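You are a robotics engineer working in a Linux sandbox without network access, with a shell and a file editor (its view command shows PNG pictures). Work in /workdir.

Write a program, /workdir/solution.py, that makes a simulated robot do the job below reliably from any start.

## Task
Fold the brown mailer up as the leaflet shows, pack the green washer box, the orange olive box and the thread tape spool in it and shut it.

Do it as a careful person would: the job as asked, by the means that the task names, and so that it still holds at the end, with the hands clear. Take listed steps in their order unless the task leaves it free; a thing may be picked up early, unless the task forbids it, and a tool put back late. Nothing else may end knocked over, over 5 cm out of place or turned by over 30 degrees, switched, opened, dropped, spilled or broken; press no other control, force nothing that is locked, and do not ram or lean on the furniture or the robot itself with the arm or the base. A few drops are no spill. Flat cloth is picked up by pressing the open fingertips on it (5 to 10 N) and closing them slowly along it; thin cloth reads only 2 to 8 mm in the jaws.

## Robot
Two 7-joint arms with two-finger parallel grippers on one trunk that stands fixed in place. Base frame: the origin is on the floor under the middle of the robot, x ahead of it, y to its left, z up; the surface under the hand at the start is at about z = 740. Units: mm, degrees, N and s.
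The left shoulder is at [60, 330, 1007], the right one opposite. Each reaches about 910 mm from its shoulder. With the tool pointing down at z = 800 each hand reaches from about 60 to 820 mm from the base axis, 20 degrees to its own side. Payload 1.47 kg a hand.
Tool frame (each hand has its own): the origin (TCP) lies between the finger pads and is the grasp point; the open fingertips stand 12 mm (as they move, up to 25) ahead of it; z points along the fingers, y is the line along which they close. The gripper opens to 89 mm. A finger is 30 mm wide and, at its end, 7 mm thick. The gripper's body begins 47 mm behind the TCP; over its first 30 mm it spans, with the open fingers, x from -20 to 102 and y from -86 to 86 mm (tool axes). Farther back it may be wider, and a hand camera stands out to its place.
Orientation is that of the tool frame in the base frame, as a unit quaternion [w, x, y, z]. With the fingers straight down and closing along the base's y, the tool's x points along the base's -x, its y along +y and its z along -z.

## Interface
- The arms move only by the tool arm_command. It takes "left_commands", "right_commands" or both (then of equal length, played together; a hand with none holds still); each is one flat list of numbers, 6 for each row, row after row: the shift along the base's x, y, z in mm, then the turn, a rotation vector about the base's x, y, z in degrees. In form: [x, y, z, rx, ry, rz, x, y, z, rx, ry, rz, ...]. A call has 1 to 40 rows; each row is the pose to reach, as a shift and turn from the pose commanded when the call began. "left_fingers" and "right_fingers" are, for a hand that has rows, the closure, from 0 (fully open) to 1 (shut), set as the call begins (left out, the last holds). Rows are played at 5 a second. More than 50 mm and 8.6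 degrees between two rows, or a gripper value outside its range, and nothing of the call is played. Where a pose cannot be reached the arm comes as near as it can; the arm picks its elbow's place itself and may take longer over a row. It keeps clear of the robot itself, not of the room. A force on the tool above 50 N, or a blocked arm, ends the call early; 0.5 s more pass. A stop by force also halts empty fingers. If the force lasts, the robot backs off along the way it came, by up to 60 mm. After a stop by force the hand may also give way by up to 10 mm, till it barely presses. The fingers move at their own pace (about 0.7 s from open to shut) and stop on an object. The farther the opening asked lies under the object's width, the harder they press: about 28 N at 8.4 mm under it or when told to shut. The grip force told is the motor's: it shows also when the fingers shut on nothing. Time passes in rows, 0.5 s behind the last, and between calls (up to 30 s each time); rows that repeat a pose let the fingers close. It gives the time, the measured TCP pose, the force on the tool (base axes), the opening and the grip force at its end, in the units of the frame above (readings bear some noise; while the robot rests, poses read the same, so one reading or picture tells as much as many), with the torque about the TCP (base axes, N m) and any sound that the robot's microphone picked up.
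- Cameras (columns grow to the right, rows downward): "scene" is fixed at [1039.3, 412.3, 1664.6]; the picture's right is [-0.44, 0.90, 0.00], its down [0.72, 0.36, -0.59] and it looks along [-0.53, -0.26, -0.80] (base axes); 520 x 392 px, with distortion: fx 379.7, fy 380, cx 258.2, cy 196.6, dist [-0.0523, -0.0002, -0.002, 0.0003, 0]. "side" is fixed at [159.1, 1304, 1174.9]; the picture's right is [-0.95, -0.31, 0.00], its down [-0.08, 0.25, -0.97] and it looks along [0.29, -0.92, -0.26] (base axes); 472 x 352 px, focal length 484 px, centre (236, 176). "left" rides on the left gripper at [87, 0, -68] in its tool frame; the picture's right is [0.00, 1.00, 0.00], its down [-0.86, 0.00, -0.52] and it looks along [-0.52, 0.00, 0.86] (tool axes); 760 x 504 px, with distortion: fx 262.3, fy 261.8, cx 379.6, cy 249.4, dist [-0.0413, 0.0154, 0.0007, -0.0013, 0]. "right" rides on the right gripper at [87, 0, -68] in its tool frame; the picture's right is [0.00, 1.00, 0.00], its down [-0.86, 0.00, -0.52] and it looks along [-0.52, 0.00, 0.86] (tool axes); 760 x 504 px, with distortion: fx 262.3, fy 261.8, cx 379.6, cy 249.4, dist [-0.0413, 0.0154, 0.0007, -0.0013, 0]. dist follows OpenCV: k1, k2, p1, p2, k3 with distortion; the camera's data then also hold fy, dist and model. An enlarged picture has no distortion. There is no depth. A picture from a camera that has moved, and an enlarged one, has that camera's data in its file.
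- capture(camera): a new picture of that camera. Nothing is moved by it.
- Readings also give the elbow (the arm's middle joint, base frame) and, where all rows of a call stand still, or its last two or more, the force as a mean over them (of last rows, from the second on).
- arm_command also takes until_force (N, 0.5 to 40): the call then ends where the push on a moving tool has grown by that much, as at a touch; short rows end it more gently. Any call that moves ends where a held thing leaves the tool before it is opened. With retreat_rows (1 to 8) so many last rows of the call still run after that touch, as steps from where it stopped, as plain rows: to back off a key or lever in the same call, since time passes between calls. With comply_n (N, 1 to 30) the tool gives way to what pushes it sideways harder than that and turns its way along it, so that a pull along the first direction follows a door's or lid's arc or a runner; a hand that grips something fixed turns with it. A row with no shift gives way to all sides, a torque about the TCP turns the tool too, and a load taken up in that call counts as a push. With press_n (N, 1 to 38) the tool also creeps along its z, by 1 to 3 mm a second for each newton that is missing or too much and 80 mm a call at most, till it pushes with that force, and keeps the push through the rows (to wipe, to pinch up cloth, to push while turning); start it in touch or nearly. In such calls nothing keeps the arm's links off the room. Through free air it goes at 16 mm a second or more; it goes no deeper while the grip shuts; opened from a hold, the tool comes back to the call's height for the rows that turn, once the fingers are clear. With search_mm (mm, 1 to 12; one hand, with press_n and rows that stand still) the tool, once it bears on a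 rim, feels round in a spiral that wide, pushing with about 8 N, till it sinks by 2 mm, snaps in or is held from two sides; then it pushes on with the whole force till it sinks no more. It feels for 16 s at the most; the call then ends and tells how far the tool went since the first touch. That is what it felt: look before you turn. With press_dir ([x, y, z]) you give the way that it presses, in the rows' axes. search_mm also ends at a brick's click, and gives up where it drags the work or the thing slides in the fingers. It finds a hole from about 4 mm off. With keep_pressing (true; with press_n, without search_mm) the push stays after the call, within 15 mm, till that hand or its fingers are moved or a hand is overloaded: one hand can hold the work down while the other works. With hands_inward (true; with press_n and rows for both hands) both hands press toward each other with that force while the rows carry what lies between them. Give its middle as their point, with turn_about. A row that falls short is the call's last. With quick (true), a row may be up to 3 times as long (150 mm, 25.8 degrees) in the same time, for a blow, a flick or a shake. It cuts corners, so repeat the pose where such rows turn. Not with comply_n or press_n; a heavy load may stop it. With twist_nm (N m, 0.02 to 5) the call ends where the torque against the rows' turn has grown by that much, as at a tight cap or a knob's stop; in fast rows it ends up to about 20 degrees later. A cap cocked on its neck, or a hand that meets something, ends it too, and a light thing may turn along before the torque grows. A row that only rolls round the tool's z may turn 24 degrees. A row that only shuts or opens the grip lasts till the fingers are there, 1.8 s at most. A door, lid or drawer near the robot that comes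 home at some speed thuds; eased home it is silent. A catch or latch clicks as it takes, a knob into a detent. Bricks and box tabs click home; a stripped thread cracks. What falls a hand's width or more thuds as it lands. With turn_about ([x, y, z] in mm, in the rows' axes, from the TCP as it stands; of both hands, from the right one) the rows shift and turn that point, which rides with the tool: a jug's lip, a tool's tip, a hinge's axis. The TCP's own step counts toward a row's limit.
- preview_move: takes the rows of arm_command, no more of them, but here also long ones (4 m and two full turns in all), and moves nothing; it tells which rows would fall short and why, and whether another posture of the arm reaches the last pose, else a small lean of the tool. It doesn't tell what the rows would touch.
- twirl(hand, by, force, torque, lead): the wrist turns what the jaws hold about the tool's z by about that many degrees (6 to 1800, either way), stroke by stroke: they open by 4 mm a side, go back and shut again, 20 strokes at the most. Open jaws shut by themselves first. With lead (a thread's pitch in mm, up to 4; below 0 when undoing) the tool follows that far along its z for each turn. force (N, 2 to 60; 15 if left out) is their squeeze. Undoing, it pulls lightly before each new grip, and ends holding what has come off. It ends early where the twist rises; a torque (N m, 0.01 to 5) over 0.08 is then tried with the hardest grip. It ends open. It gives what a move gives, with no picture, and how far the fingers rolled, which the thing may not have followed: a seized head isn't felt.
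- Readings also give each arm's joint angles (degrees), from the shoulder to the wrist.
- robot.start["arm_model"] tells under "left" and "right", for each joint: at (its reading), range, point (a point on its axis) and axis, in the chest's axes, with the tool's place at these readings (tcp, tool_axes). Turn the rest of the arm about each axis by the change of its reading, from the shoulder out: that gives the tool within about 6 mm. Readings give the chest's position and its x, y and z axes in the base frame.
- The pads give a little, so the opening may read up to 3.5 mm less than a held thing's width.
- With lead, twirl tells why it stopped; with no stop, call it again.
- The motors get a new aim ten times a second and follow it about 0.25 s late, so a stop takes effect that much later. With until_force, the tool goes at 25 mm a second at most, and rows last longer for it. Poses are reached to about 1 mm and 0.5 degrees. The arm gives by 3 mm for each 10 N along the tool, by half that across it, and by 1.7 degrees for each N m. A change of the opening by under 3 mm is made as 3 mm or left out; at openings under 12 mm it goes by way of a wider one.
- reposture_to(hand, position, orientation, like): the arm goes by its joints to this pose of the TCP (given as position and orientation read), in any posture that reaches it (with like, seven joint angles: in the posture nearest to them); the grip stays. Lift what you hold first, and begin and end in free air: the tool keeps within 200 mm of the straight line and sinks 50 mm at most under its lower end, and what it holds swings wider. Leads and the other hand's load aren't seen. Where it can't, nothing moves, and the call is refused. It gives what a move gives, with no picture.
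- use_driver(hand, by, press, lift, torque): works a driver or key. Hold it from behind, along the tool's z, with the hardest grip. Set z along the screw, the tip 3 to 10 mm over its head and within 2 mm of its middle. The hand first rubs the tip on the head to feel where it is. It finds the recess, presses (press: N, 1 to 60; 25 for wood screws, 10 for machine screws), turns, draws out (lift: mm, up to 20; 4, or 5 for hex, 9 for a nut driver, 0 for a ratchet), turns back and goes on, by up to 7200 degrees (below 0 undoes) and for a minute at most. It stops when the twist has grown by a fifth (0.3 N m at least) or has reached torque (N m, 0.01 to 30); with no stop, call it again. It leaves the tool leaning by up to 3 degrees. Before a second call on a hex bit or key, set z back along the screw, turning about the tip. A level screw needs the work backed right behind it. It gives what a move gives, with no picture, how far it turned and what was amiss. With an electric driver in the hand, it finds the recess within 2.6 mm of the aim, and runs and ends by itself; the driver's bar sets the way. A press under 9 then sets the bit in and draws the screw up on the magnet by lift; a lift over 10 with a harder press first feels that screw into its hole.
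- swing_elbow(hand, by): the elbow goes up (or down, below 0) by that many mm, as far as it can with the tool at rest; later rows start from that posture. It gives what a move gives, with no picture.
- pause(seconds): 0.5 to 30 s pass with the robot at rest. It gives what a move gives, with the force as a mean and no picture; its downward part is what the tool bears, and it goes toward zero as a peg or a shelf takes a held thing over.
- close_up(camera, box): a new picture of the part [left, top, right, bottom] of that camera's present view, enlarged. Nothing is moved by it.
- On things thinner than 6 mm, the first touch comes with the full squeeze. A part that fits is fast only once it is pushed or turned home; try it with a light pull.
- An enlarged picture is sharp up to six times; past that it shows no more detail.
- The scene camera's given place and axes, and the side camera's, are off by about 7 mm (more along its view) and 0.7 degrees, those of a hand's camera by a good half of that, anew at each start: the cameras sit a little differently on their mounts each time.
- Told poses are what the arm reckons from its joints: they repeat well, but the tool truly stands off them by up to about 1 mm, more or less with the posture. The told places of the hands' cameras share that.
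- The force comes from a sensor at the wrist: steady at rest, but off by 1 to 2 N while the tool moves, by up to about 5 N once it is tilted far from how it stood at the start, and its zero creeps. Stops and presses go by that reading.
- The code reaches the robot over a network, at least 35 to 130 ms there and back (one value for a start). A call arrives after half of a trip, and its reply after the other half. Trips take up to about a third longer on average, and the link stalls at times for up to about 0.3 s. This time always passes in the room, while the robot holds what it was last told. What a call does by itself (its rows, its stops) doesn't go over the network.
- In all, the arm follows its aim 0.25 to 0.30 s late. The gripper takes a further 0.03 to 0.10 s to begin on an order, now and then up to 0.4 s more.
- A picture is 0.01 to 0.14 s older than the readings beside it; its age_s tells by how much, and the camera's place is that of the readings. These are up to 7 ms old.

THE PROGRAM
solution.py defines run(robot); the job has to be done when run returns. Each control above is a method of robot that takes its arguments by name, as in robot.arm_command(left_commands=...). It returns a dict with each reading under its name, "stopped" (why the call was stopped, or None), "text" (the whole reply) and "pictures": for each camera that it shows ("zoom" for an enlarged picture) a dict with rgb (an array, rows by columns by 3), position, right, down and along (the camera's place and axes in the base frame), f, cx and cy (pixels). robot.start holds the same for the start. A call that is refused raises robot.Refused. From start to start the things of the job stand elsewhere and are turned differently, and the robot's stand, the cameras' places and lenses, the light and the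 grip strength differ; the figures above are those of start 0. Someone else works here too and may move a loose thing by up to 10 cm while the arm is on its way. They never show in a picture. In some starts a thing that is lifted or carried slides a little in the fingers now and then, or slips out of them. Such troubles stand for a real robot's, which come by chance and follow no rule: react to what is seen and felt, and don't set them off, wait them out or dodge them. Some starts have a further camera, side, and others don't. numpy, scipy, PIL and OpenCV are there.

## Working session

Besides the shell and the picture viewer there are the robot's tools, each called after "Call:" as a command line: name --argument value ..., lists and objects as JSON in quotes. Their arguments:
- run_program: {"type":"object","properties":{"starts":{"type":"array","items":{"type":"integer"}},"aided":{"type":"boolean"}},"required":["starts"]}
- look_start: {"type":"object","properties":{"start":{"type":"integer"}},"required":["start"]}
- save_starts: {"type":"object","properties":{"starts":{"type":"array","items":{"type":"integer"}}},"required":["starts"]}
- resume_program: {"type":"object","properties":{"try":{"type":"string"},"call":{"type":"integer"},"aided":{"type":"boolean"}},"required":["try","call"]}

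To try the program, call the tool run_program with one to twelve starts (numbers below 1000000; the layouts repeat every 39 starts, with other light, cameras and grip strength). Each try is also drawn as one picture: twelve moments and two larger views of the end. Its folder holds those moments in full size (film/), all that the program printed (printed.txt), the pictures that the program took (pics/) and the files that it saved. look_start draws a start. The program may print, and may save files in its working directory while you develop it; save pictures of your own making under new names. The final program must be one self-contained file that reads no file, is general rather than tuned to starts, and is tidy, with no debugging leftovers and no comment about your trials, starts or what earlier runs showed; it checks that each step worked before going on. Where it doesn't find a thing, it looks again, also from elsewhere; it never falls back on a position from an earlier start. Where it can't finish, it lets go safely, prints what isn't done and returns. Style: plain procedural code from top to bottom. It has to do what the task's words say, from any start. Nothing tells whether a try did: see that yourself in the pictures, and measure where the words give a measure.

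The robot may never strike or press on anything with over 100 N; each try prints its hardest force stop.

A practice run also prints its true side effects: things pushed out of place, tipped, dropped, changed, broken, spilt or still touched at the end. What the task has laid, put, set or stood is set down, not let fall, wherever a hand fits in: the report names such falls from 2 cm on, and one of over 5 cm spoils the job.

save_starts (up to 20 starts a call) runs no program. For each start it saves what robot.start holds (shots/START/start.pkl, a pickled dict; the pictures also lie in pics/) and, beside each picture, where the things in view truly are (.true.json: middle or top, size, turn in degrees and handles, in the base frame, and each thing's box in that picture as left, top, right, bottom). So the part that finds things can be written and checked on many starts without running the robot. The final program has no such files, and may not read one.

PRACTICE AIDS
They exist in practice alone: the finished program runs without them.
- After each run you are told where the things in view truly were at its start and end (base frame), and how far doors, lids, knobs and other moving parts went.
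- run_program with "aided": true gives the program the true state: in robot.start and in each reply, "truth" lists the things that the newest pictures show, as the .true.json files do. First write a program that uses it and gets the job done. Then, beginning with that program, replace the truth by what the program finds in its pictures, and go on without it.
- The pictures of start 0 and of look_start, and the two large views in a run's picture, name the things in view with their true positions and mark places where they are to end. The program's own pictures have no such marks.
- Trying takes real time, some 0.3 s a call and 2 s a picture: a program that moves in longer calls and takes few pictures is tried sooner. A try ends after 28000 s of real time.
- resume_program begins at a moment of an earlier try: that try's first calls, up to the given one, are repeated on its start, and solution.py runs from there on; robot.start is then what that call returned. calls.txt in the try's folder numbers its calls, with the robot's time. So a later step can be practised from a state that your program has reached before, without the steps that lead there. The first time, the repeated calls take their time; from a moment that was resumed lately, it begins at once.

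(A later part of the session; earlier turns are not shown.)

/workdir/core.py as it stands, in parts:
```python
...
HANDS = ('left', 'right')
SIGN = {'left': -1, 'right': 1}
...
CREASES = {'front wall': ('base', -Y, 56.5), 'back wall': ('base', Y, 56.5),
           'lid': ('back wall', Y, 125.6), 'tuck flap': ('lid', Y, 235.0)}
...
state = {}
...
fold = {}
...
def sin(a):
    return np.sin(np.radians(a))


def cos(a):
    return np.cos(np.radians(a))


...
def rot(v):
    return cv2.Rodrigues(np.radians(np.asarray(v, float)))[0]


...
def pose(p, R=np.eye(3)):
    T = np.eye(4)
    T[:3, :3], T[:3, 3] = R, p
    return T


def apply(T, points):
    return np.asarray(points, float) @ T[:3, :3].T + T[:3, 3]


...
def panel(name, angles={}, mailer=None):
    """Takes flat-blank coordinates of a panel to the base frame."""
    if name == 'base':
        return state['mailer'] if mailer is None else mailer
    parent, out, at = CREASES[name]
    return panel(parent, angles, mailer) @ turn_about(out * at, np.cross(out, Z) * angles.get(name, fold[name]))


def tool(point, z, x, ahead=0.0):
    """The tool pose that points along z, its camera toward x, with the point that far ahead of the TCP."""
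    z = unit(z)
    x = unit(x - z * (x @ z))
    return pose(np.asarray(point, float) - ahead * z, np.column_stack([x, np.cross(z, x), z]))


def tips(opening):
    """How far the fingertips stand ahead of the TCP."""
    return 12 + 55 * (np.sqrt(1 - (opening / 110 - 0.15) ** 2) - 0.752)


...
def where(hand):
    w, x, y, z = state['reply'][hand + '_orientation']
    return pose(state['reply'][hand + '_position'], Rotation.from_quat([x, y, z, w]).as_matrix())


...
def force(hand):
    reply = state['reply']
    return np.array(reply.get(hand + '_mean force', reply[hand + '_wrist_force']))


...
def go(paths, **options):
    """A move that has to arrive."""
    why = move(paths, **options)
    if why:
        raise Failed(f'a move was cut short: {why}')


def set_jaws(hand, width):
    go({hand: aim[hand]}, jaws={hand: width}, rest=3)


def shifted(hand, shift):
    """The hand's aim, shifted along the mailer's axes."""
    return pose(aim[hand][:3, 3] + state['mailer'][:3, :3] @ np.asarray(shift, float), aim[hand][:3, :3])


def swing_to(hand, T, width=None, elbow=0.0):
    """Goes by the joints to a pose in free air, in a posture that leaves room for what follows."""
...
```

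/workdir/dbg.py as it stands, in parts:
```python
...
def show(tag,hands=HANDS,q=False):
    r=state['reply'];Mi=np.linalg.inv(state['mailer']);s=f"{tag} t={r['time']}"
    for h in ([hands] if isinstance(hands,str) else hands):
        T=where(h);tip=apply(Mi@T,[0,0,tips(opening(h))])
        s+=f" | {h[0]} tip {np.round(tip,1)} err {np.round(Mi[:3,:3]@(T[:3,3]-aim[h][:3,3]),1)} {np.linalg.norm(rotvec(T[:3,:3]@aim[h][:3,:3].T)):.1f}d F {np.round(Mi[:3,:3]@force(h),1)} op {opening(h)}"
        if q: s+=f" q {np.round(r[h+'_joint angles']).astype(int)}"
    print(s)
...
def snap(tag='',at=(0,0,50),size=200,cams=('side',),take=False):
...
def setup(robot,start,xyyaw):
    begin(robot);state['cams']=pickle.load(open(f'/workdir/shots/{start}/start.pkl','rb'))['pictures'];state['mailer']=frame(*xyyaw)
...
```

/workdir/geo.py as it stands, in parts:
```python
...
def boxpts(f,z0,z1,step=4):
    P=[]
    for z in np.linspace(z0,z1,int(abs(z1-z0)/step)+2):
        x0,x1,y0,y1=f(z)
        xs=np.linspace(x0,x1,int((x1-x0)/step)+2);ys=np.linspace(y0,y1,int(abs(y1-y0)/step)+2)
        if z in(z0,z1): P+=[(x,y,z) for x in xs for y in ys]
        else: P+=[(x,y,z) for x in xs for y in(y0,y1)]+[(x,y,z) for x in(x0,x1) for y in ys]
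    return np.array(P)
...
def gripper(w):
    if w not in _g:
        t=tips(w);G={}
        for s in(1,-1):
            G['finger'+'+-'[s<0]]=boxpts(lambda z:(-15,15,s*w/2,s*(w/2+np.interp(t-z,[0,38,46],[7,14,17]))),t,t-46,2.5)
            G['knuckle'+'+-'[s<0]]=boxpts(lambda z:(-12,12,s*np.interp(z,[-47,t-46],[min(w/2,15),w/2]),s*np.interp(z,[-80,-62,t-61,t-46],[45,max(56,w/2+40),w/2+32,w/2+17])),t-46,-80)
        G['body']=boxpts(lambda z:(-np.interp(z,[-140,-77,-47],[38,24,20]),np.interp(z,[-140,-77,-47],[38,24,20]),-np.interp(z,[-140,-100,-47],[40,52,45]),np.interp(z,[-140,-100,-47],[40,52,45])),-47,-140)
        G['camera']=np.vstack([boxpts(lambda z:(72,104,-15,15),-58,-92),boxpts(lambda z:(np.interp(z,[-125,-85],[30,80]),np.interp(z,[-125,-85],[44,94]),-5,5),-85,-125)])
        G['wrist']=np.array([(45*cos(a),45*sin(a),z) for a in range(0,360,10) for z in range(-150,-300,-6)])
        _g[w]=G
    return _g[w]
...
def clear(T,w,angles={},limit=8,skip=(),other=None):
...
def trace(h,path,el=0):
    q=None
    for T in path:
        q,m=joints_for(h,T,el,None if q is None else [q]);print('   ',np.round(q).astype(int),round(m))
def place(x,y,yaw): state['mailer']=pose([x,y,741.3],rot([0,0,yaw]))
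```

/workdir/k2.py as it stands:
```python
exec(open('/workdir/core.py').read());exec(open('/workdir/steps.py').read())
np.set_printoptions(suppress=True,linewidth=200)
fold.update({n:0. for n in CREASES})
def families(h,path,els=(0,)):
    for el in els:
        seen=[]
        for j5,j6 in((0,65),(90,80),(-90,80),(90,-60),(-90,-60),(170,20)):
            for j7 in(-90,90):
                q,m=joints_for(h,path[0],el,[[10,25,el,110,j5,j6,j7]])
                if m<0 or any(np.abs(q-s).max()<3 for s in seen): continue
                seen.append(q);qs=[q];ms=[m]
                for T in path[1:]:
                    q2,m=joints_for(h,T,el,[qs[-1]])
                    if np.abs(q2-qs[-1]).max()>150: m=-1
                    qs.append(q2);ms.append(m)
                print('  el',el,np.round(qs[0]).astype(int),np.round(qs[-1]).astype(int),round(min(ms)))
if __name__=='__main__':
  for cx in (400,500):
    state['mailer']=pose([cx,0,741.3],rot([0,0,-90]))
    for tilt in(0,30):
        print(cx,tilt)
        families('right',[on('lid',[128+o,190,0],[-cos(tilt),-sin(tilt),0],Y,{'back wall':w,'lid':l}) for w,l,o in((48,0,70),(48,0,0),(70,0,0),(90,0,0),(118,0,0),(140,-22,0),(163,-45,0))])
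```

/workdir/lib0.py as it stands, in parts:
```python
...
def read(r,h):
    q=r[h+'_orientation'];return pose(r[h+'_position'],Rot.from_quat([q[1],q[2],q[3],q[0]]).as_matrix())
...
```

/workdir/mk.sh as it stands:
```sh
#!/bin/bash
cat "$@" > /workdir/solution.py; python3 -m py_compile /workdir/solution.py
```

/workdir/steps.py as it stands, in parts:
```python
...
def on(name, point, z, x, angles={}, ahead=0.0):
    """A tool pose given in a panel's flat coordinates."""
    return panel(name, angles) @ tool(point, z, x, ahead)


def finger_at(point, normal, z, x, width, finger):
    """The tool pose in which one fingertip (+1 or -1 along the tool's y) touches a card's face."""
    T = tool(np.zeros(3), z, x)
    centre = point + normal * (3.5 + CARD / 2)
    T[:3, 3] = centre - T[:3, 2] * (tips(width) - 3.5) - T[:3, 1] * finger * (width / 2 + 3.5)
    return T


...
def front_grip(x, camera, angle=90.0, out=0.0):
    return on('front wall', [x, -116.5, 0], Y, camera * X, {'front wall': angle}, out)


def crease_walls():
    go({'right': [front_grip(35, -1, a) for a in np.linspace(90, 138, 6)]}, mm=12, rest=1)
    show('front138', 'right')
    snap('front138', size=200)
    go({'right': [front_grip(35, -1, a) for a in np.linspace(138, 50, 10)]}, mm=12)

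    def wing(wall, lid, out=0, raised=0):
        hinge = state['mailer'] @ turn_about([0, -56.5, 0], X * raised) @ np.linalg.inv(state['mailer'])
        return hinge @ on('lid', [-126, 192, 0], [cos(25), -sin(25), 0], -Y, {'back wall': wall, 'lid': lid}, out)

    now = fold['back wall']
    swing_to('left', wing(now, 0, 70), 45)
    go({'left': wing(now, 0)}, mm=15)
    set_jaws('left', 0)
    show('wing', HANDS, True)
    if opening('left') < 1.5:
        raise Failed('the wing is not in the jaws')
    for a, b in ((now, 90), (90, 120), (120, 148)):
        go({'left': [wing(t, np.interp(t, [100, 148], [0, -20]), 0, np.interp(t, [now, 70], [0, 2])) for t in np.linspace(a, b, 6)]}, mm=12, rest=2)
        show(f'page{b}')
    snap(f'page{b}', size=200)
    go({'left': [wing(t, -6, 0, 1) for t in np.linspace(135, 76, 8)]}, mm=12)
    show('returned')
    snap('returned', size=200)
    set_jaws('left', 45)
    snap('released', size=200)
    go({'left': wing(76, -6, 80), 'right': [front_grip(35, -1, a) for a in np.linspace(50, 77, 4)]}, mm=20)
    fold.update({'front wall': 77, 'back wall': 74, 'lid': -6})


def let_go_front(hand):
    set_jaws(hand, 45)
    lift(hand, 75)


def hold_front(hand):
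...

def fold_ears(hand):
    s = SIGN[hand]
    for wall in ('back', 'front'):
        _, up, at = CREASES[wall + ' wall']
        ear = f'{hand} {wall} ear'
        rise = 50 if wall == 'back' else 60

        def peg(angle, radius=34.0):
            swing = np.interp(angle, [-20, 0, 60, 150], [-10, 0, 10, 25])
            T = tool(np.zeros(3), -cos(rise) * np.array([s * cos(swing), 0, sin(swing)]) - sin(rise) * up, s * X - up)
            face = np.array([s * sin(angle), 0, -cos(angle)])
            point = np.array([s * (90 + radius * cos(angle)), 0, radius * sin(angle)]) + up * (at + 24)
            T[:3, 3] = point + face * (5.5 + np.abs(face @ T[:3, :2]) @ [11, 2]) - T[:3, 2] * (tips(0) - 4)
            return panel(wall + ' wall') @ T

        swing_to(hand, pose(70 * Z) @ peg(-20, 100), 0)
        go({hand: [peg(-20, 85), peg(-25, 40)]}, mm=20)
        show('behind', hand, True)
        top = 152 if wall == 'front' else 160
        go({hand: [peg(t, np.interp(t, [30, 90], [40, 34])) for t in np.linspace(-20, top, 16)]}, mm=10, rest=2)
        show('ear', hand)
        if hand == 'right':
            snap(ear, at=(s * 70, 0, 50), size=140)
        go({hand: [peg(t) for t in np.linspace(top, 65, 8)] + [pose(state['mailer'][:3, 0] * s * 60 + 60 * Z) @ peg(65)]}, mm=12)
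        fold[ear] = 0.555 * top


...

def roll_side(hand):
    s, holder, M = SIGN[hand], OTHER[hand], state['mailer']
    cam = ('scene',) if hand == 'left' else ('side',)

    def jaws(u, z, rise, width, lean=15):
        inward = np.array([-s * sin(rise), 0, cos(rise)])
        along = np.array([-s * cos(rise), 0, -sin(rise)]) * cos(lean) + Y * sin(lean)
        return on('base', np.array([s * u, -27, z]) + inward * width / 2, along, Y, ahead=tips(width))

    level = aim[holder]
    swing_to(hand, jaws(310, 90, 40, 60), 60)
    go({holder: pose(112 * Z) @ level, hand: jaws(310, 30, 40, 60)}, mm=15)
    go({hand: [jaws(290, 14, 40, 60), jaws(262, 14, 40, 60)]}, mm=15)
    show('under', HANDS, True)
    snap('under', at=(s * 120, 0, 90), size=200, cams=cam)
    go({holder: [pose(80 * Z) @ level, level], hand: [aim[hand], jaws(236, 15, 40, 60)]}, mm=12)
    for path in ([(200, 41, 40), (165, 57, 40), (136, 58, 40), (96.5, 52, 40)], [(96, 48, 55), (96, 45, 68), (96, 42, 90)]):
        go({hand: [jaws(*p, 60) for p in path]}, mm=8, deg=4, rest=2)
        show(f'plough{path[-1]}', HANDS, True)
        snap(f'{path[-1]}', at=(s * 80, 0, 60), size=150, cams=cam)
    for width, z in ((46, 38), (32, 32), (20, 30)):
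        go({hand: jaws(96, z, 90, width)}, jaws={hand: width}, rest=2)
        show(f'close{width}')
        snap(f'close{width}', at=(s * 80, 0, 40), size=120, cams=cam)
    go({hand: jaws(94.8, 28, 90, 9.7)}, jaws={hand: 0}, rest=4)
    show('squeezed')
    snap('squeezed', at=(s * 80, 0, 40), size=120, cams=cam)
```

View /workdir/v/sheet.png

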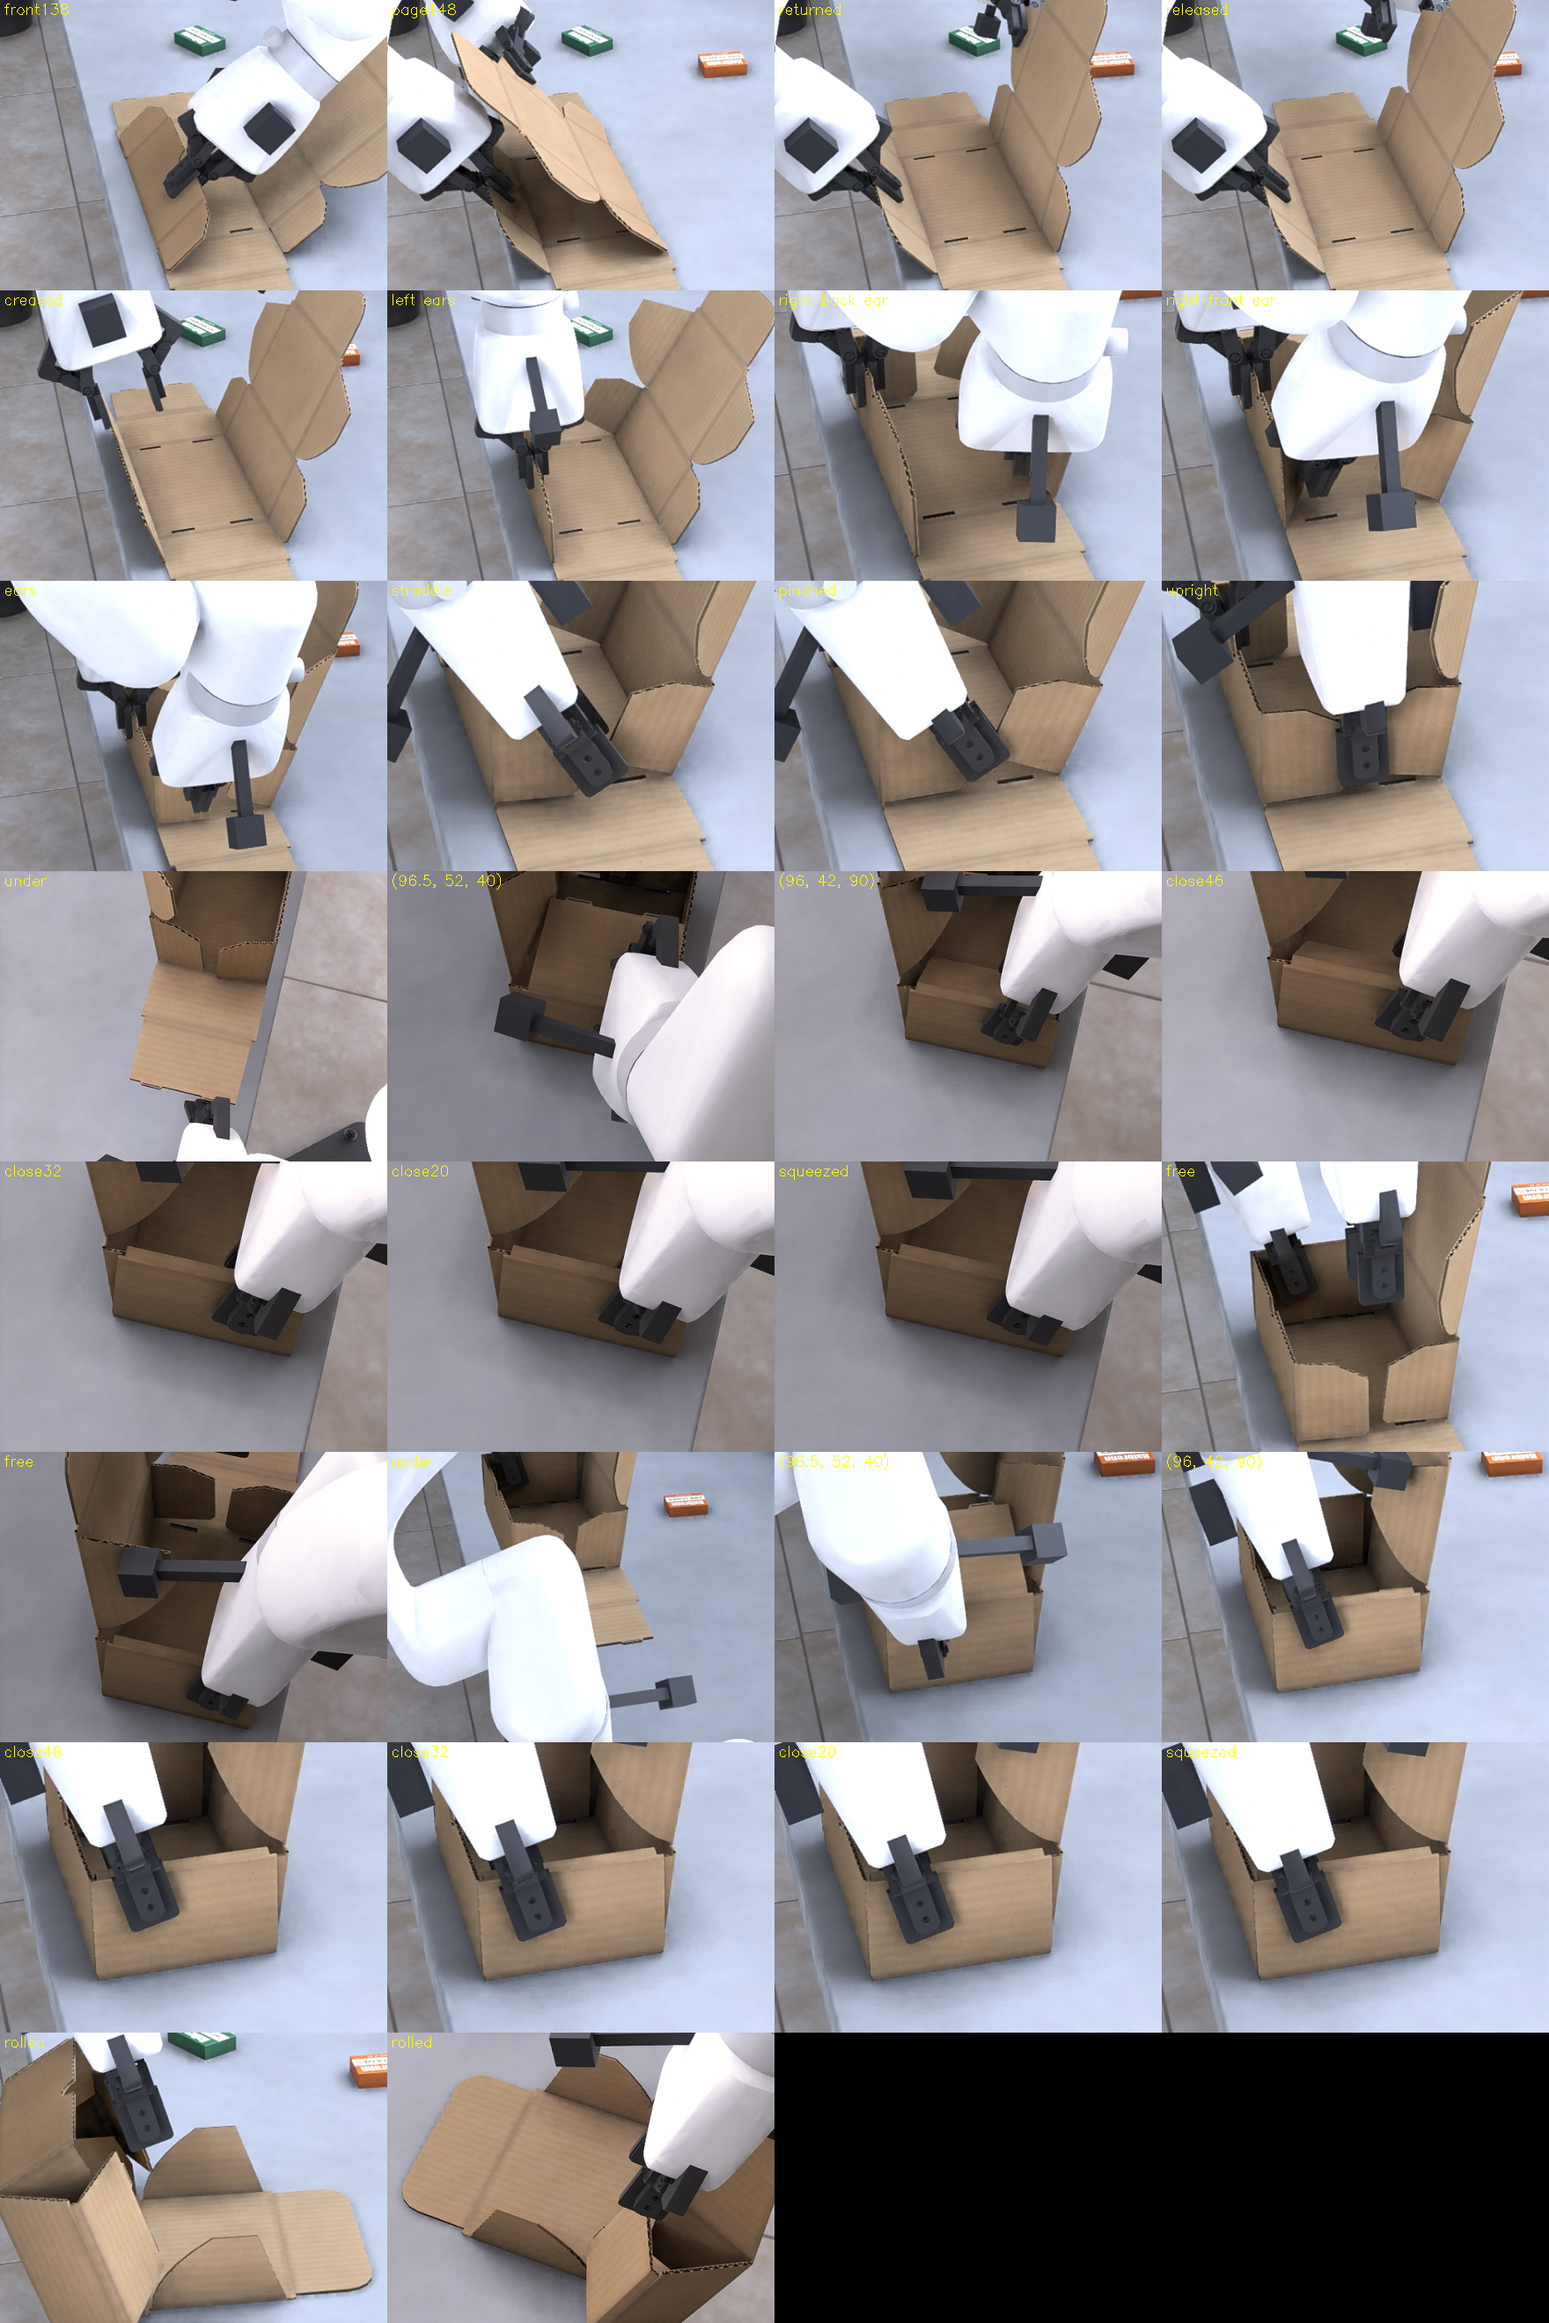

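```bash
cd /workdir
python3 - <<'E'
s=open('geo.py').read()
s=s.replace("boxpts(lambda z:(72,104,-15,15),-58,-92)","apply(pose([87,0,-68],rot([0,-31,0])),boxpts(lambda z:(-17,17,-17,17),0,-36))")
s=s.replace("        G['wrist']","        G['plug']=boxpts(lambda z:(-50,-25,-18,18),-85,-125)\n        G['wrist']")
open('geo.py','w').write(s)
E
cat > k3.py <<'E'
exec(open('/workdir/geo.py').read())
place(420,0,-90)
fold.update({'front wall':90,'back wall':70,'lid':-5})
print(gripper(0)['camera'].max(0))
def peg(hand,wall,angle,radius,rise,sw,cam,h=22):
    s=SIGN[hand];_, up, at = CREASES[wall + ' wall']
    swing = np.interp(angle, [-20, 0, 60, 160], sw)
    T = tool(np.zeros(3), -cos(rise) * np.array([s * cos(swing), 0, sin(swing)]) - sin(rise) * up, cam(s,up))
    face = np.array([s * sin(angle), 0, -cos(angle)])
    point = np.array([s * (90 + radius * cos(angle)), 0, radius * sin(angle)]) + up * (at + h)
    T[:3, 3] = point + face * (5.5 + np.abs(face @ T[:3, :2]) @ [11, 2]) - T[:3, 2] * (tips(0) - 4)
    return panel(wall + ' wall') @ T
H=(front_grip(-42,-1),3)
for name,cam in(('down',lambda s,up:s*X-up),('front',lambda s,up:Z)):
  for rise in (32,40):
    print('==',name,rise)
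    P=[]
    for a,r,walls in((-20,80,(58,70)),(-25,40,(58,70)),(0,40,(70,85)),(30,40,(70,85)),(60,37,(70,85)),(90,34,(70,85)),(125,34,(60,78)),(160,34,(58,72))):
        T=peg('right','back',a,r,rise,[-15,-10,5,30],cam);P.append(T)
        print(a,[clear(T,0,{'back wall':w},skip=['right back ear'],other=H,limit=6) for w in walls])
    trace('right',P[::2])
E
python3 k3.py
```

```text
[120.11321481  17.         -59.24435273]
== down 32
-20 ['finger+|table:-4 finger-|table:-7 body|table:1 camera|table:-44', 'finger+|table:-4 finger-|table:-7 body|table:1 camera|table:-44']
-25 ['finger+|table:-0 finger-|table:-4 body|table:5 camera|table:-40', 'finger+|table:-0 finger-|table:-4 body|table:5 camera|table:-40']
0 ['finger+|right outer wall:6 finger+|table:6 finger-|table:3 camera|table:-32', 'finger+|right outer wall:6 finger+|table:6 finger-|table:3 camera|table:-32']
30 ['camera|table:-22', 'camera|table:-22']
60 ['camera|right inner wall:4 camera|table:-13', 'camera|right inner wall:4 camera|table:-13']
90 ['camera|right inner wall:0 camera|table:-6', 'camera|right inner wall:0 camera|table:-6']
125 ['camera|right inner wall:0 camera|table:-0', 'camera|right inner wall:0 camera|table:-0']
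160 ['camera|right inner wall:0 camera|table:2', 'camera|right inner wall:0 camera|table:2']
    [-5 50  0 95 52 85 62] 68
    [ -1  41   0 109  58  78  58] 72
    [  2  26   0 129  71  64  48] 52
    [ 14  17   0 140  93  48  38] 41
== down 40
-20 ['finger+|table:-3 finger-|table:-7 camera|table:-27', 'finger+|table:-3 finger-|table:-7 camera|table:-27']
-25 ['finger+|table:0 finger-|table:-3 camera|table:-23', 'finger+|table:0 finger-|table:-3 camera|table:-23']
0 ['finger-|table:3 camera|table:-15', 'finger-|table:3 camera|table:-15']
30 ['camera|table:-6', 'camera|table:-6']
60 ['camera|table:3', 'camera|table:3']
90 ['', '']
125 ['', 'body|right lid wing:4']
160 ['', 'knuckle-|right lid wing:0 body|right lid wing:2']
    [-2 46  0 97 47 81 65] 72
    [  2  38   0 109  53  73  63] 72
    [  5  24   0 128  64  59  55] 53
    [ 17  15   0 138  82  43  50] 43
== front 32
-20 ['finger+|table:-1 finger-|table:-7 knuckle-|table:-7 body|table:-8', 'finger+|table:-1 finger-|table:-7 knuckle-|table:-7 body|table:-8']
-25 ['finger+|table:3 finger-|table:-3 knuckle-|table:-3 body|table:-5', 'finger+|table:3 finger-|table:-3 knuckle-|table:-3 body|table:-5']
0 ['finger-|table:3 knuckle-|table:5 body|table:3', 'finger-|table:3 knuckle-|table:5 body|table:3']
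30 ['', '']
60 ['', '']
90 ['', 'body|right lid wing:4']
125 ['', '']
160 ['', '']
    [ -4  51   0  94  52  85 150] 25
    [ -1  42   0 106  58  78 147] 28
    [  2  26   0 129  71  64 139] 36
    [ 14  17   0 140  93  48 132] 41
== front 40
-20 ['finger+|table:-2 finger-|table:-7 body|table:3', 'finger+|table:-2 finger-|table:-7 body|table:3']
-25 ['finger+|table:2 finger-|table:-3', 'finger+|table:2 finger-|table:-3']
0 ['finger-|table:3', 'finger-|table:3']
30 ['', '']
60 ['', 'knuckle+|right lid wing:6']
90 ['', 'body|right lid wing:0']
125 ['', '']
160 ['', '']
    [ -2  47   0  95  47  81 155] 20
    [  2  39   0 107  53  73 153] 22
    [  5  24   0 128  64  59 146] 29
    [ 17  16   0 138  82  43 141] 34
```

```bash
cd /workdir && cat > k3.py <<'E'
exec(open('/workdir/geo.py').read())
place(420,0,-90)
fold.update({'front wall':90,'back wall':70,'lid':-5})
def peg(hand,wall,angle,radius,rise,sw,h):
    s=SIGN[hand];_, up, at = CREASES[wall + ' wall']
    swing = np.interp(angle, [-20, 0, 60, 160], sw)
    W=np.linalg.inv(state['mailer'])@panel(wall+' wall')
    T = tool(np.zeros(3), -cos(rise) * (s*cos(swing)*X - sin(swing)*up) - sin(rise) * Z, -Y)
    face = W[:3,:3]@np.array([s * sin(angle), 0, -cos(angle)])
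    point = apply(W,np.array([s * (90 + radius * cos(angle)), 0, radius * sin(angle)]) + up * (at + h))
    T[:3, 3] = point + face * (5.5 + np.abs(face @ T[:3, :2]) @ [11, 2]) - T[:3, 2] * (tips(0) - 4)
    return state['mailer'] @ T
H=(front_grip(-42,-1),3)
for rise,sw,h in ((33,[-10,-5,10,30],28),(36,[-10,-5,20,35],28),(30,[-5,0,20,35],30)):
    print('==',rise,sw,h)
    P=[]
    for a,r,walls in((-20,80,(56,70)),(-25,40,(56,70)),(0,40,(70,85)),(30,40,(70,88)),(60,37,(70,88)),(90,34,(70,85)),(125,34,(60,78)),(160,34,(58,72))):
        T=peg('right','back',a,r,rise,sw,h);P.append(T)
        print(a,[clear(T,0,{'back wall':w},skip=['right back ear'] if a>-20 else [],other=H,limit=8) for w in walls])
    trace('right',P[::2])
E
python3 k3.py
```

```text
== 33 [-10, -5, 10, 30] 28
-20 ['finger-|table:4', 'finger-|table:4']
-25 ['finger+|right back ear:0 finger-|right back ear:4 finger-|table:8', 'finger-|table:8']
0 ['', '']
30 ['', '']
60 ['', '']
90 ['', '']
125 ['', '']
160 ['camera|right front ear:4', 'finger+|back wall:7 finger-|back wall:5 camera|right front ear:4']
    [ -3  37   0 112  62  68 128] 47
    [  1  31   0 122  70  63 123] 52
    [  5  18   0 141  90  54 111] 40
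    [ 17  14   0 146 117  46  98] 35
== 36 [-10, -5, 20, 35] 28
-20 ['finger-|table:4', 'finger-|table:4']
-25 ['finger+|right back ear:0 finger-|right back ear:3 body|right lid wing:6 finger-|table:8', 'finger-|table:8']
0 ['', '']
30 ['', '']
60 ['', '']
90 ['', '']
125 ['', '']
160 ['camera|right front ear:7', 'finger+|back wall:6 finger-|back wall:5 camera|right front ear:7']
    [ -2  35   0 114  61  65 130] 45
    [  2  29   0 123  69  60 126] 49
    [ 10  13   0 145 103  46 104] 36
    [ 22  11   0 147 127  39  93] 34
== 30 [-5, 0, 20, 35] 30
-20 ['finger-|table:6', 'finger-|table:6']
-25 ['finger+|right back ear:0 finger-|right back ear:3', 'finger+|right back ear:8']
0 ['', '']
30 ['', '']
60 ['', '']
90 ['', '']
125 ['', '']
160 ['camera|right front ear:8', 'finger+|back wall:6 finger-|back wall:5 camera|right front ear:8']
    [ -4  37   0 115  67  68 123] 52
    [  0  30   0 125  77  63 118] 56
    [  6  16   0 146 105  53 100] 35
    [ 18  13   0 149 129  48  90] 32
```

```bash
cd /workdir
python3 - <<'E'
s=open('steps.py').read()
a=s.index('def fold_ears');b=s.index('def roll_side')
s=s[:a]+'''def peg(hand, wall, angle, radius):
    s, (_, up, at) = SIGN[hand], CREASES[wall + ' wall']
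    rise, height, camera, swings = (34, 30, -Y, [-10, -5, 15, 35]) if wall == 'back' else (60, 26, s * X, [-10, 0, 10, 20])
    swing = np.interp(angle, [-25, 0, 60, 160], swings)
    T = tool(np.zeros(3), -cos(rise) * (s * cos(swing) * X - sin(swing) * up) - sin(rise) * Z, camera)
    lean = np.interp(angle, [-25, 0], [62, 72]) if wall == 'back' else 90
    W = panel(wall + ' wall', {wall + ' wall': lean}, np.eye(4))
    face = W[:3, :3] @ [s * sin(angle), 0, -cos(angle)]
    point = apply(W, np.array([s * (90 + radius * cos(angle)), 0, radius * sin(angle)]) + up * (at + height))
    T[:3, 3] = point + face * (5.5 + np.abs(face @ T[:3, :2]) @ [11, 2]) - T[:3, 2] * (tips(0) - 4)
    T[2, 3] += max(0, 21 - apply(T, [0, 0, tips(0)])[2])
    return state['mailer'] @ T


def fold_ears(hand):
    outward = state['mailer'][:3, 0] * SIGN[hand]
    for wall, top in (('back', 160), ('front', 155)):
        start = peg(hand, wall, -25, 40)
        swing_to(hand, pose(55 * outward + 70 * Z) @ start, 0)
        go({hand: [pose(45 * outward + 10 * Z) @ start, start]}, mm=20)
        go({hand: [peg(hand, wall, t, np.interp(t, [30, 90], [40, 34])) for t in np.linspace(-12, top, 15)]}, mm=10, rest=2)
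        show('ear', hand)
        snap(f'{hand} {wall} ear', at=(SIGN[hand] * 70, 0, 50), size=140, cams=('side',) if hand == 'right' else ('scene',))
        last = peg(hand, wall, 70, 36)
        go({hand: [peg(hand, wall, t, 34) for t in np.linspace(top, 85, 6)] + [last, pose(50 * outward + 20 * Z) @ last, pose(70 * outward + 90 * Z) @ last]}, mm=15)
        fold[f'{hand} {wall} ear'] = 83


def settle(hand):
    """Takes the load off a hand by aiming it where it stands."""
    for _ in range(2):
        go({hand: where(hand)}, mm=5, rest=2)


def pinch_ears(hand):
    def pads(y, z, tilt, out=0):
        return on('base', [SIGN[hand] * 90.5, y, z], [0, sin(tilt), -cos(tilt)], -Y, ahead=tips(0) + out)

    swing_to(hand, pads(14, 29, 30, 90), 40)
    go({hand: pads(14, 29, 30)}, mm=15)
    set_jaws(hand, 0)
    show('pinched', HANDS, True)
    snap('pinched', at=(90, 0, 40), size=120)
    for y, z, tilt in ((6, 13, 15), (-1, 2, 0), (-4, -4, 0), (-6, -9, 0)):
        go({hand: pads(y, z, tilt)}, mm=3, deg=4, rest=2)
        show('pushed', HANDS, True)
        snap('pushed', at=(90, 0, 40), size=120)
        if force(hand)[2] > 33:
            break
    settle(hand)
    show('settled')
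    fold.update({'back wall': 90, f'{hand} back ear': 90, f'{hand} front ear': 90})


def lid_push(angle):
    P = panel('lid', {'lid': angle}, np.eye(4))
    return state['mailer'] @ finger_at(apply(P, [-40, 208, 0]), P[:3, 2], [0.25, 0.62, -0.74], -X, 0, 0)


def open_lid_wide():
    swing_to('left', lid_push(20), 0)
    go({'left': [lid_push(a) for a in (0, -25, -52, -25, 0)]}, mm=12)
    fold['lid'] = -28


'''+s[b:]
s=s.replace("lean=15):","lean=6):")
s=s.replace("""    show('squeezed')
    snap('squeezed', at=(s * 80, 0, 40), size=120, cams=cam)
""","""    show('squeezed')
    snap('squeezed', at=(s * 80, 0, 40), size=120, cams=cam)
    for down in (5, 5):
        go({hand: shifted(hand, -down * Z)}, mm=2, rest=2)
        show('down')
        snap('down', at=(s * 80, 0, 40), size=120, cams=cam)
    settle(hand)
    set_jaws(hand, 24)
    snap('test', at=(s * 80, 0, 40), size=120, cams=cam)
    set_jaws(hand, 0)
""")
s=s.replace("""    for width, z in ((46, 38), (32, 32), (20, 30)):
        go({hand: jaws(96, z, 90, width)}, jaws={hand: width}, rest=2)
        show(f'close{width}')
        snap(f'close{width}', at=(s * 80, 0, 40), size=120, cams=cam)
""","""    for width, z in ((46, 40), (32, 37), (20, 36)):
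        go({hand: jaws(96, z, 90, width)}, jaws={hand: width}, rest=2)
    show(f'close{width}')
    snap(f'close{width}', at=(s * 80, 0, 40), size=120, cams=cam)
""").replace("jaws(94.8, 28, 90, 9.7)","jaws(94.8, 35, 90, 9.7)")
s=s.replace("""    snap('returned', size=200)
""","").replace("""    snap('released', size=200)
""","").replace("""    snap('front138', size=200)
""","").replace("""    snap('under', at=(s * 120, 0, 90), size=200, cams=cam)
""","")
open('steps.py','w').write(s)
E
cat > k3.py <<'E'
exec(open('/workdir/geo.py').read())
place(420,0,-90)
fold.update({'front wall':90,'back wall':70,'lid':-5})
H=(front_grip(-42,-1),3)
for wall in('back','front'):
  P=[]
  for a,r,walls in((-25,40,(52,70)),(0,40,(70,85)),(60,37,(70,88)),(90,34,(70,85)),(125,34,(60,78)),(158,34,(58,72))):
    T=peg('right',wall,a,r);P.append(T)
    print(a,[clear(T,0,{'back wall':w if wall=='back' else 64},skip=[f'right {wall} ear'] if a>-20 else [],other=H,limit=6) for w in walls])
  trace('right',P);fold['right back ear']=84
fold.update({'back wall':90,'right front ear':90,'right back ear':90,'left front ear':82,'left back ear':82})
H=(on('base', [90.5, 0, 3], -Z, -Y, ahead=tips(0)),3)
trace('left',[lid_push(a) for a in(20,-10,-52)])
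for a in(20,-10,-30,-52): print(a,clear(lid_push(a),0,{'lid':min(a,-4)},other=H))
fold['lid']=-28
s=-1
def jaws(u, z, rise, width, lean=6):
        inward = np.array([-s * sin(rise), 0, cos(rise)])
        along = np.array([-s * cos(rise), 0, -sin(rise)]) * cos(lean) + Y * sin(lean)
        return on('base', np.array([s * u, -27, z]) + inward * width / 2, along, Y, ahead=tips(width))
P=[(136,58,40,60),(96.5,52,40,60),(96,48,55,60),(96,45,68,60),(96,42,90,60),(94.8,25,90,10)]
for p in P: print(p,clear(jaws(*p),p[3],skip=['left outer wall','left wall top','left inner wall','left front ear'],other=H,limit=12))
E
python3 k3.py
```

```text
-25 ['finger+|right back ear:0 finger-|right back ear:0', '']
0 ['', '']
60 ['', '']
90 ['', '']
125 ['', '']
158 ['', '']
    [  2  34   0 115  65  65 130] 45
    [  2  30   0 123  70  62 124] 50
    [  7  15   0 143  97  51 107] 38
    [ 13  13   0 147 109  47 101] 34
    [ 20  12   0 148 125  42  94] 33
    [ 25  13   0 146 138  39  85] 35
-25 ['', '']
0 ['', '']
60 ['', '']
90 ['', '']
125 ['', '']
158 ['knuckle+|front wall:5', 'knuckle+|front wall:5']
    [ 32  -5   0 161  83  22  42] 20
    [ 24  -1   0 157  69  29  52] 24
    [ 21   6   0 147  58  36  62] 34
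    [ 22   8   0 143  56  37  66] 37
    [ 25  11   0 140  54  38  71] 41
    [ 28  11   0 140  54  38  74] 41
    [ 59   2   0 145  85 -24  51] 36
    [ 53   5   0 137  90 -20  40] 44
    [ 45  13   0 136  60 -18  65] 45
20 
-10 finger+|lid:0 finger-|lid:0
-30 finger+|lid:0 finger-|lid:0
-52 finger+|lid:0 finger-|lid:0
(136, 58, 40, 60) 
(96.5, 52, 40, 60) 
(96, 48, 55, 60) 
(96, 45, 68, 60) 
(96, 42, 90, 60) finger+|front wall:10 finger-|front wall:12
(94.8, 25, 90, 10) finger+|front wall:8 knuckle+|front wall:11 finger-|front wall:10
```

```bash
cd /workdir && sed -i 's/start = peg(hand, wall, -25, 40)/start = peg(hand, wall, -34, 41)/; s/\[-25, 0\], \[62, 72\]/[-34, 0], [58, 72]/; s/(0, -25, -52, -25, 0)/(0, -25, -47, -25, 0)/' steps.py && cat > e6.py <<'E'
def exp(robot):
    setup(robot,16,(419.5,0,-88.7));fold.update({'front wall':90,'back wall':36})
    crease_walls()
    let_go_front('right')
    hold_front('right')
    fold_ears('left')
    let_go_front('right');go({'right':shifted('right',[150,0,30])})
    hold_front('left')
    fold_ears('right')
    pinch_ears('right')
    let_go_front('left')
    open_lid_wide()
    snap('wide',size=200)
    roll_side('left')
E
./mk.sh core.py steps.py dbg.py e6.py
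```

```text
(no output)
```

Call:
resume_program --try "020_start16" --call 45 --aided true

```text
start 16: the program ran to its end; ended at 291 s after 96 calls; force stops 0; side effects: spares mailer right front ear is still touched; spares mailer right back ear is still touched; spares mailer left side is still touched; spares mailer left inner is still touched; picture: runs/024_start16/film.png
truly, at the start (base frame, mm): brown mailer middle [484.0, 11.0, 741.0], turned -81.0 degrees; green washer box middle [501.0, 378.0, 748.0], turned 117.0 degrees; brown mailer inside top [488.0, 11.0, 743.0], turned -81.0 degrees; orange olive box middle [654.0, 259.0, 748.0], turned 175.0 degrees; thread tape spool middle [534.0, -312.0, 748.0], turned 70.0 degrees; brown mailer right front ear middle [414.0, -118.0, 741.0], turned to -0.0 degrees (shut 90.0, open 0.0); brown mailer front wall middle [394.0, -4.0, 741.0], turned to 0.0 degrees (shut 90.0, open 0.0); brown mailer right outer wall middle [505.0, -116.0, 741.0], turned to -0.0 degrees (shut 90.0, open 0.0); brown mailer left inner wall middle [451.0, 211.0, 741.0], turned to 0.0 degrees (shut 90.0, open 0.0); brown mailer left wall top middle [457.0, 174.0, 741.0], turned to 0.0 degrees (shut 90.0, open 0.0); brown mailer right wall top middle [511.0, -153.0, 741.0], turned to 0.0 degrees (shut 90.0, open 0.0); brown mailer left outer wall middle [463.0, 137.0, 741.0], turned to -0.0 degrees (shut 90.0, open 0.0); brown mailer left front ear middle [376.0, 109.0, 741.0], turned to -0.0 degrees (shut 90.0, open 0.0); brown mailer right inner wall middle [517.0, -190.0, 741.0], turned to 0.0 degrees (shut 90.0, open 0.0); brown mailer left back ear middle [553.0, 139.0, 741.0], turned to 0.0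 degrees (shut 90.0, open 0.0); brown mailer right back ear middle [591.0, -88.0, 741.0], turned to 0.0 degrees (shut 90.0, open 0.0)
truly, at the end (base frame, mm): brown mailer middle [421.0, 1.0, 742.0], turned -89.0 degrees; green washer box middle [501.0, 378.0, 748.0], turned 117.0 degrees; brown mailer inside top [425.0, 1.0, 743.0], turned -89.0 degrees; orange olive box middle [654.0, 259.0, 748.0], turned 175.0 degrees; thread tape spool middle [534.0, -312.0, 748.0], turned 70.0 degrees; brown mailer left front ear middle [387.0, 91.0, 775.0], turned to 89.4 degrees (shut 90.0, open 0.0); brown mailer right back ear middle [456.0, -88.0, 776.0], turned to 89.5 degrees (shut 90.0, open 0.0); brown mailer left wall top middle [419.0, 92.0, 811.0], turned to 90.0 degrees (shut 90.0, open 0.0); brown mailer right front ear middle [390.0, -89.0, 775.0], turned to 89.4 degrees (shut 90.0, open 0.0); brown mailer left inner wall middle [419.0, 79.0, 778.0], turned to 74.7 degrees (shut 90.0, open 0.0); brown mailer left outer wall middle [419.0, 95.0, 776.0], turned to 89.1 degrees (shut 90.0, open 0.0); brown mailer right outer wall middle [422.0, -127.0, 742.0], turned to 0.4 degrees (shut 90.0, open 0.0); brown mailer left back ear middle [453.0, 92.0, 776.0], turned to 89.4 degrees (shut 90.0, open 0.0); brown mailer right wall top middle [423.0, -165.0, 742.0], turned to 0.1 degrees (shut 90.0, open 0.0); brown mailer front wall middle [363.0, 0.0, 776.0], turned to 88.8 degrees (shut 90.0, open 0.0); brown mailer back wall middle [480.0, 2.0, 776.0], turned to 85.8 degrees (shut 90.0, open 0.0)
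truly, parts that move: brown mailer right front ear turns from 90 (shut) to 0 (open) degrees: -0 at the start, -2.8 to 157.5 on the way, 89.4 at the end; brown mailer front wall turns from 90 (shut) to 0 (open) degrees: 0 at the start, 0 to 137.6 on the way, 88.8 at the end; brown mailer right outer wall turns from 90 (shut) to 0 (open) degrees: -0 at the start, -0 to 1.4 on the way, 0.4 at the end; brown mailer left inner wall turns from 90 (shut) to 0 (open) degrees: 0 at the start, 0 to 74.7 on the way, 74.7 at the end; brown mailer left wall top turns from 90 (shut) to 0 (open) degrees: 0 at the start, -0.1 to 99 on the way, 90 at the end; brown mailer right wall top turns from 90 (shut) to 0 (open) degrees: 0 at the start, -0.1 to 0.1 on the way, 0.1 at the end; brown mailer left outer wall turns from 90 (shut) to 0 (open) degrees: -0 at the start, -0 to 90.4 on the way, 89.1 at the end; brown mailer left front ear turns from 90 (shut) to 0 (open) degrees: -0 at the start, -2.8 to 156.3 on the way, 89.4 at the end
```

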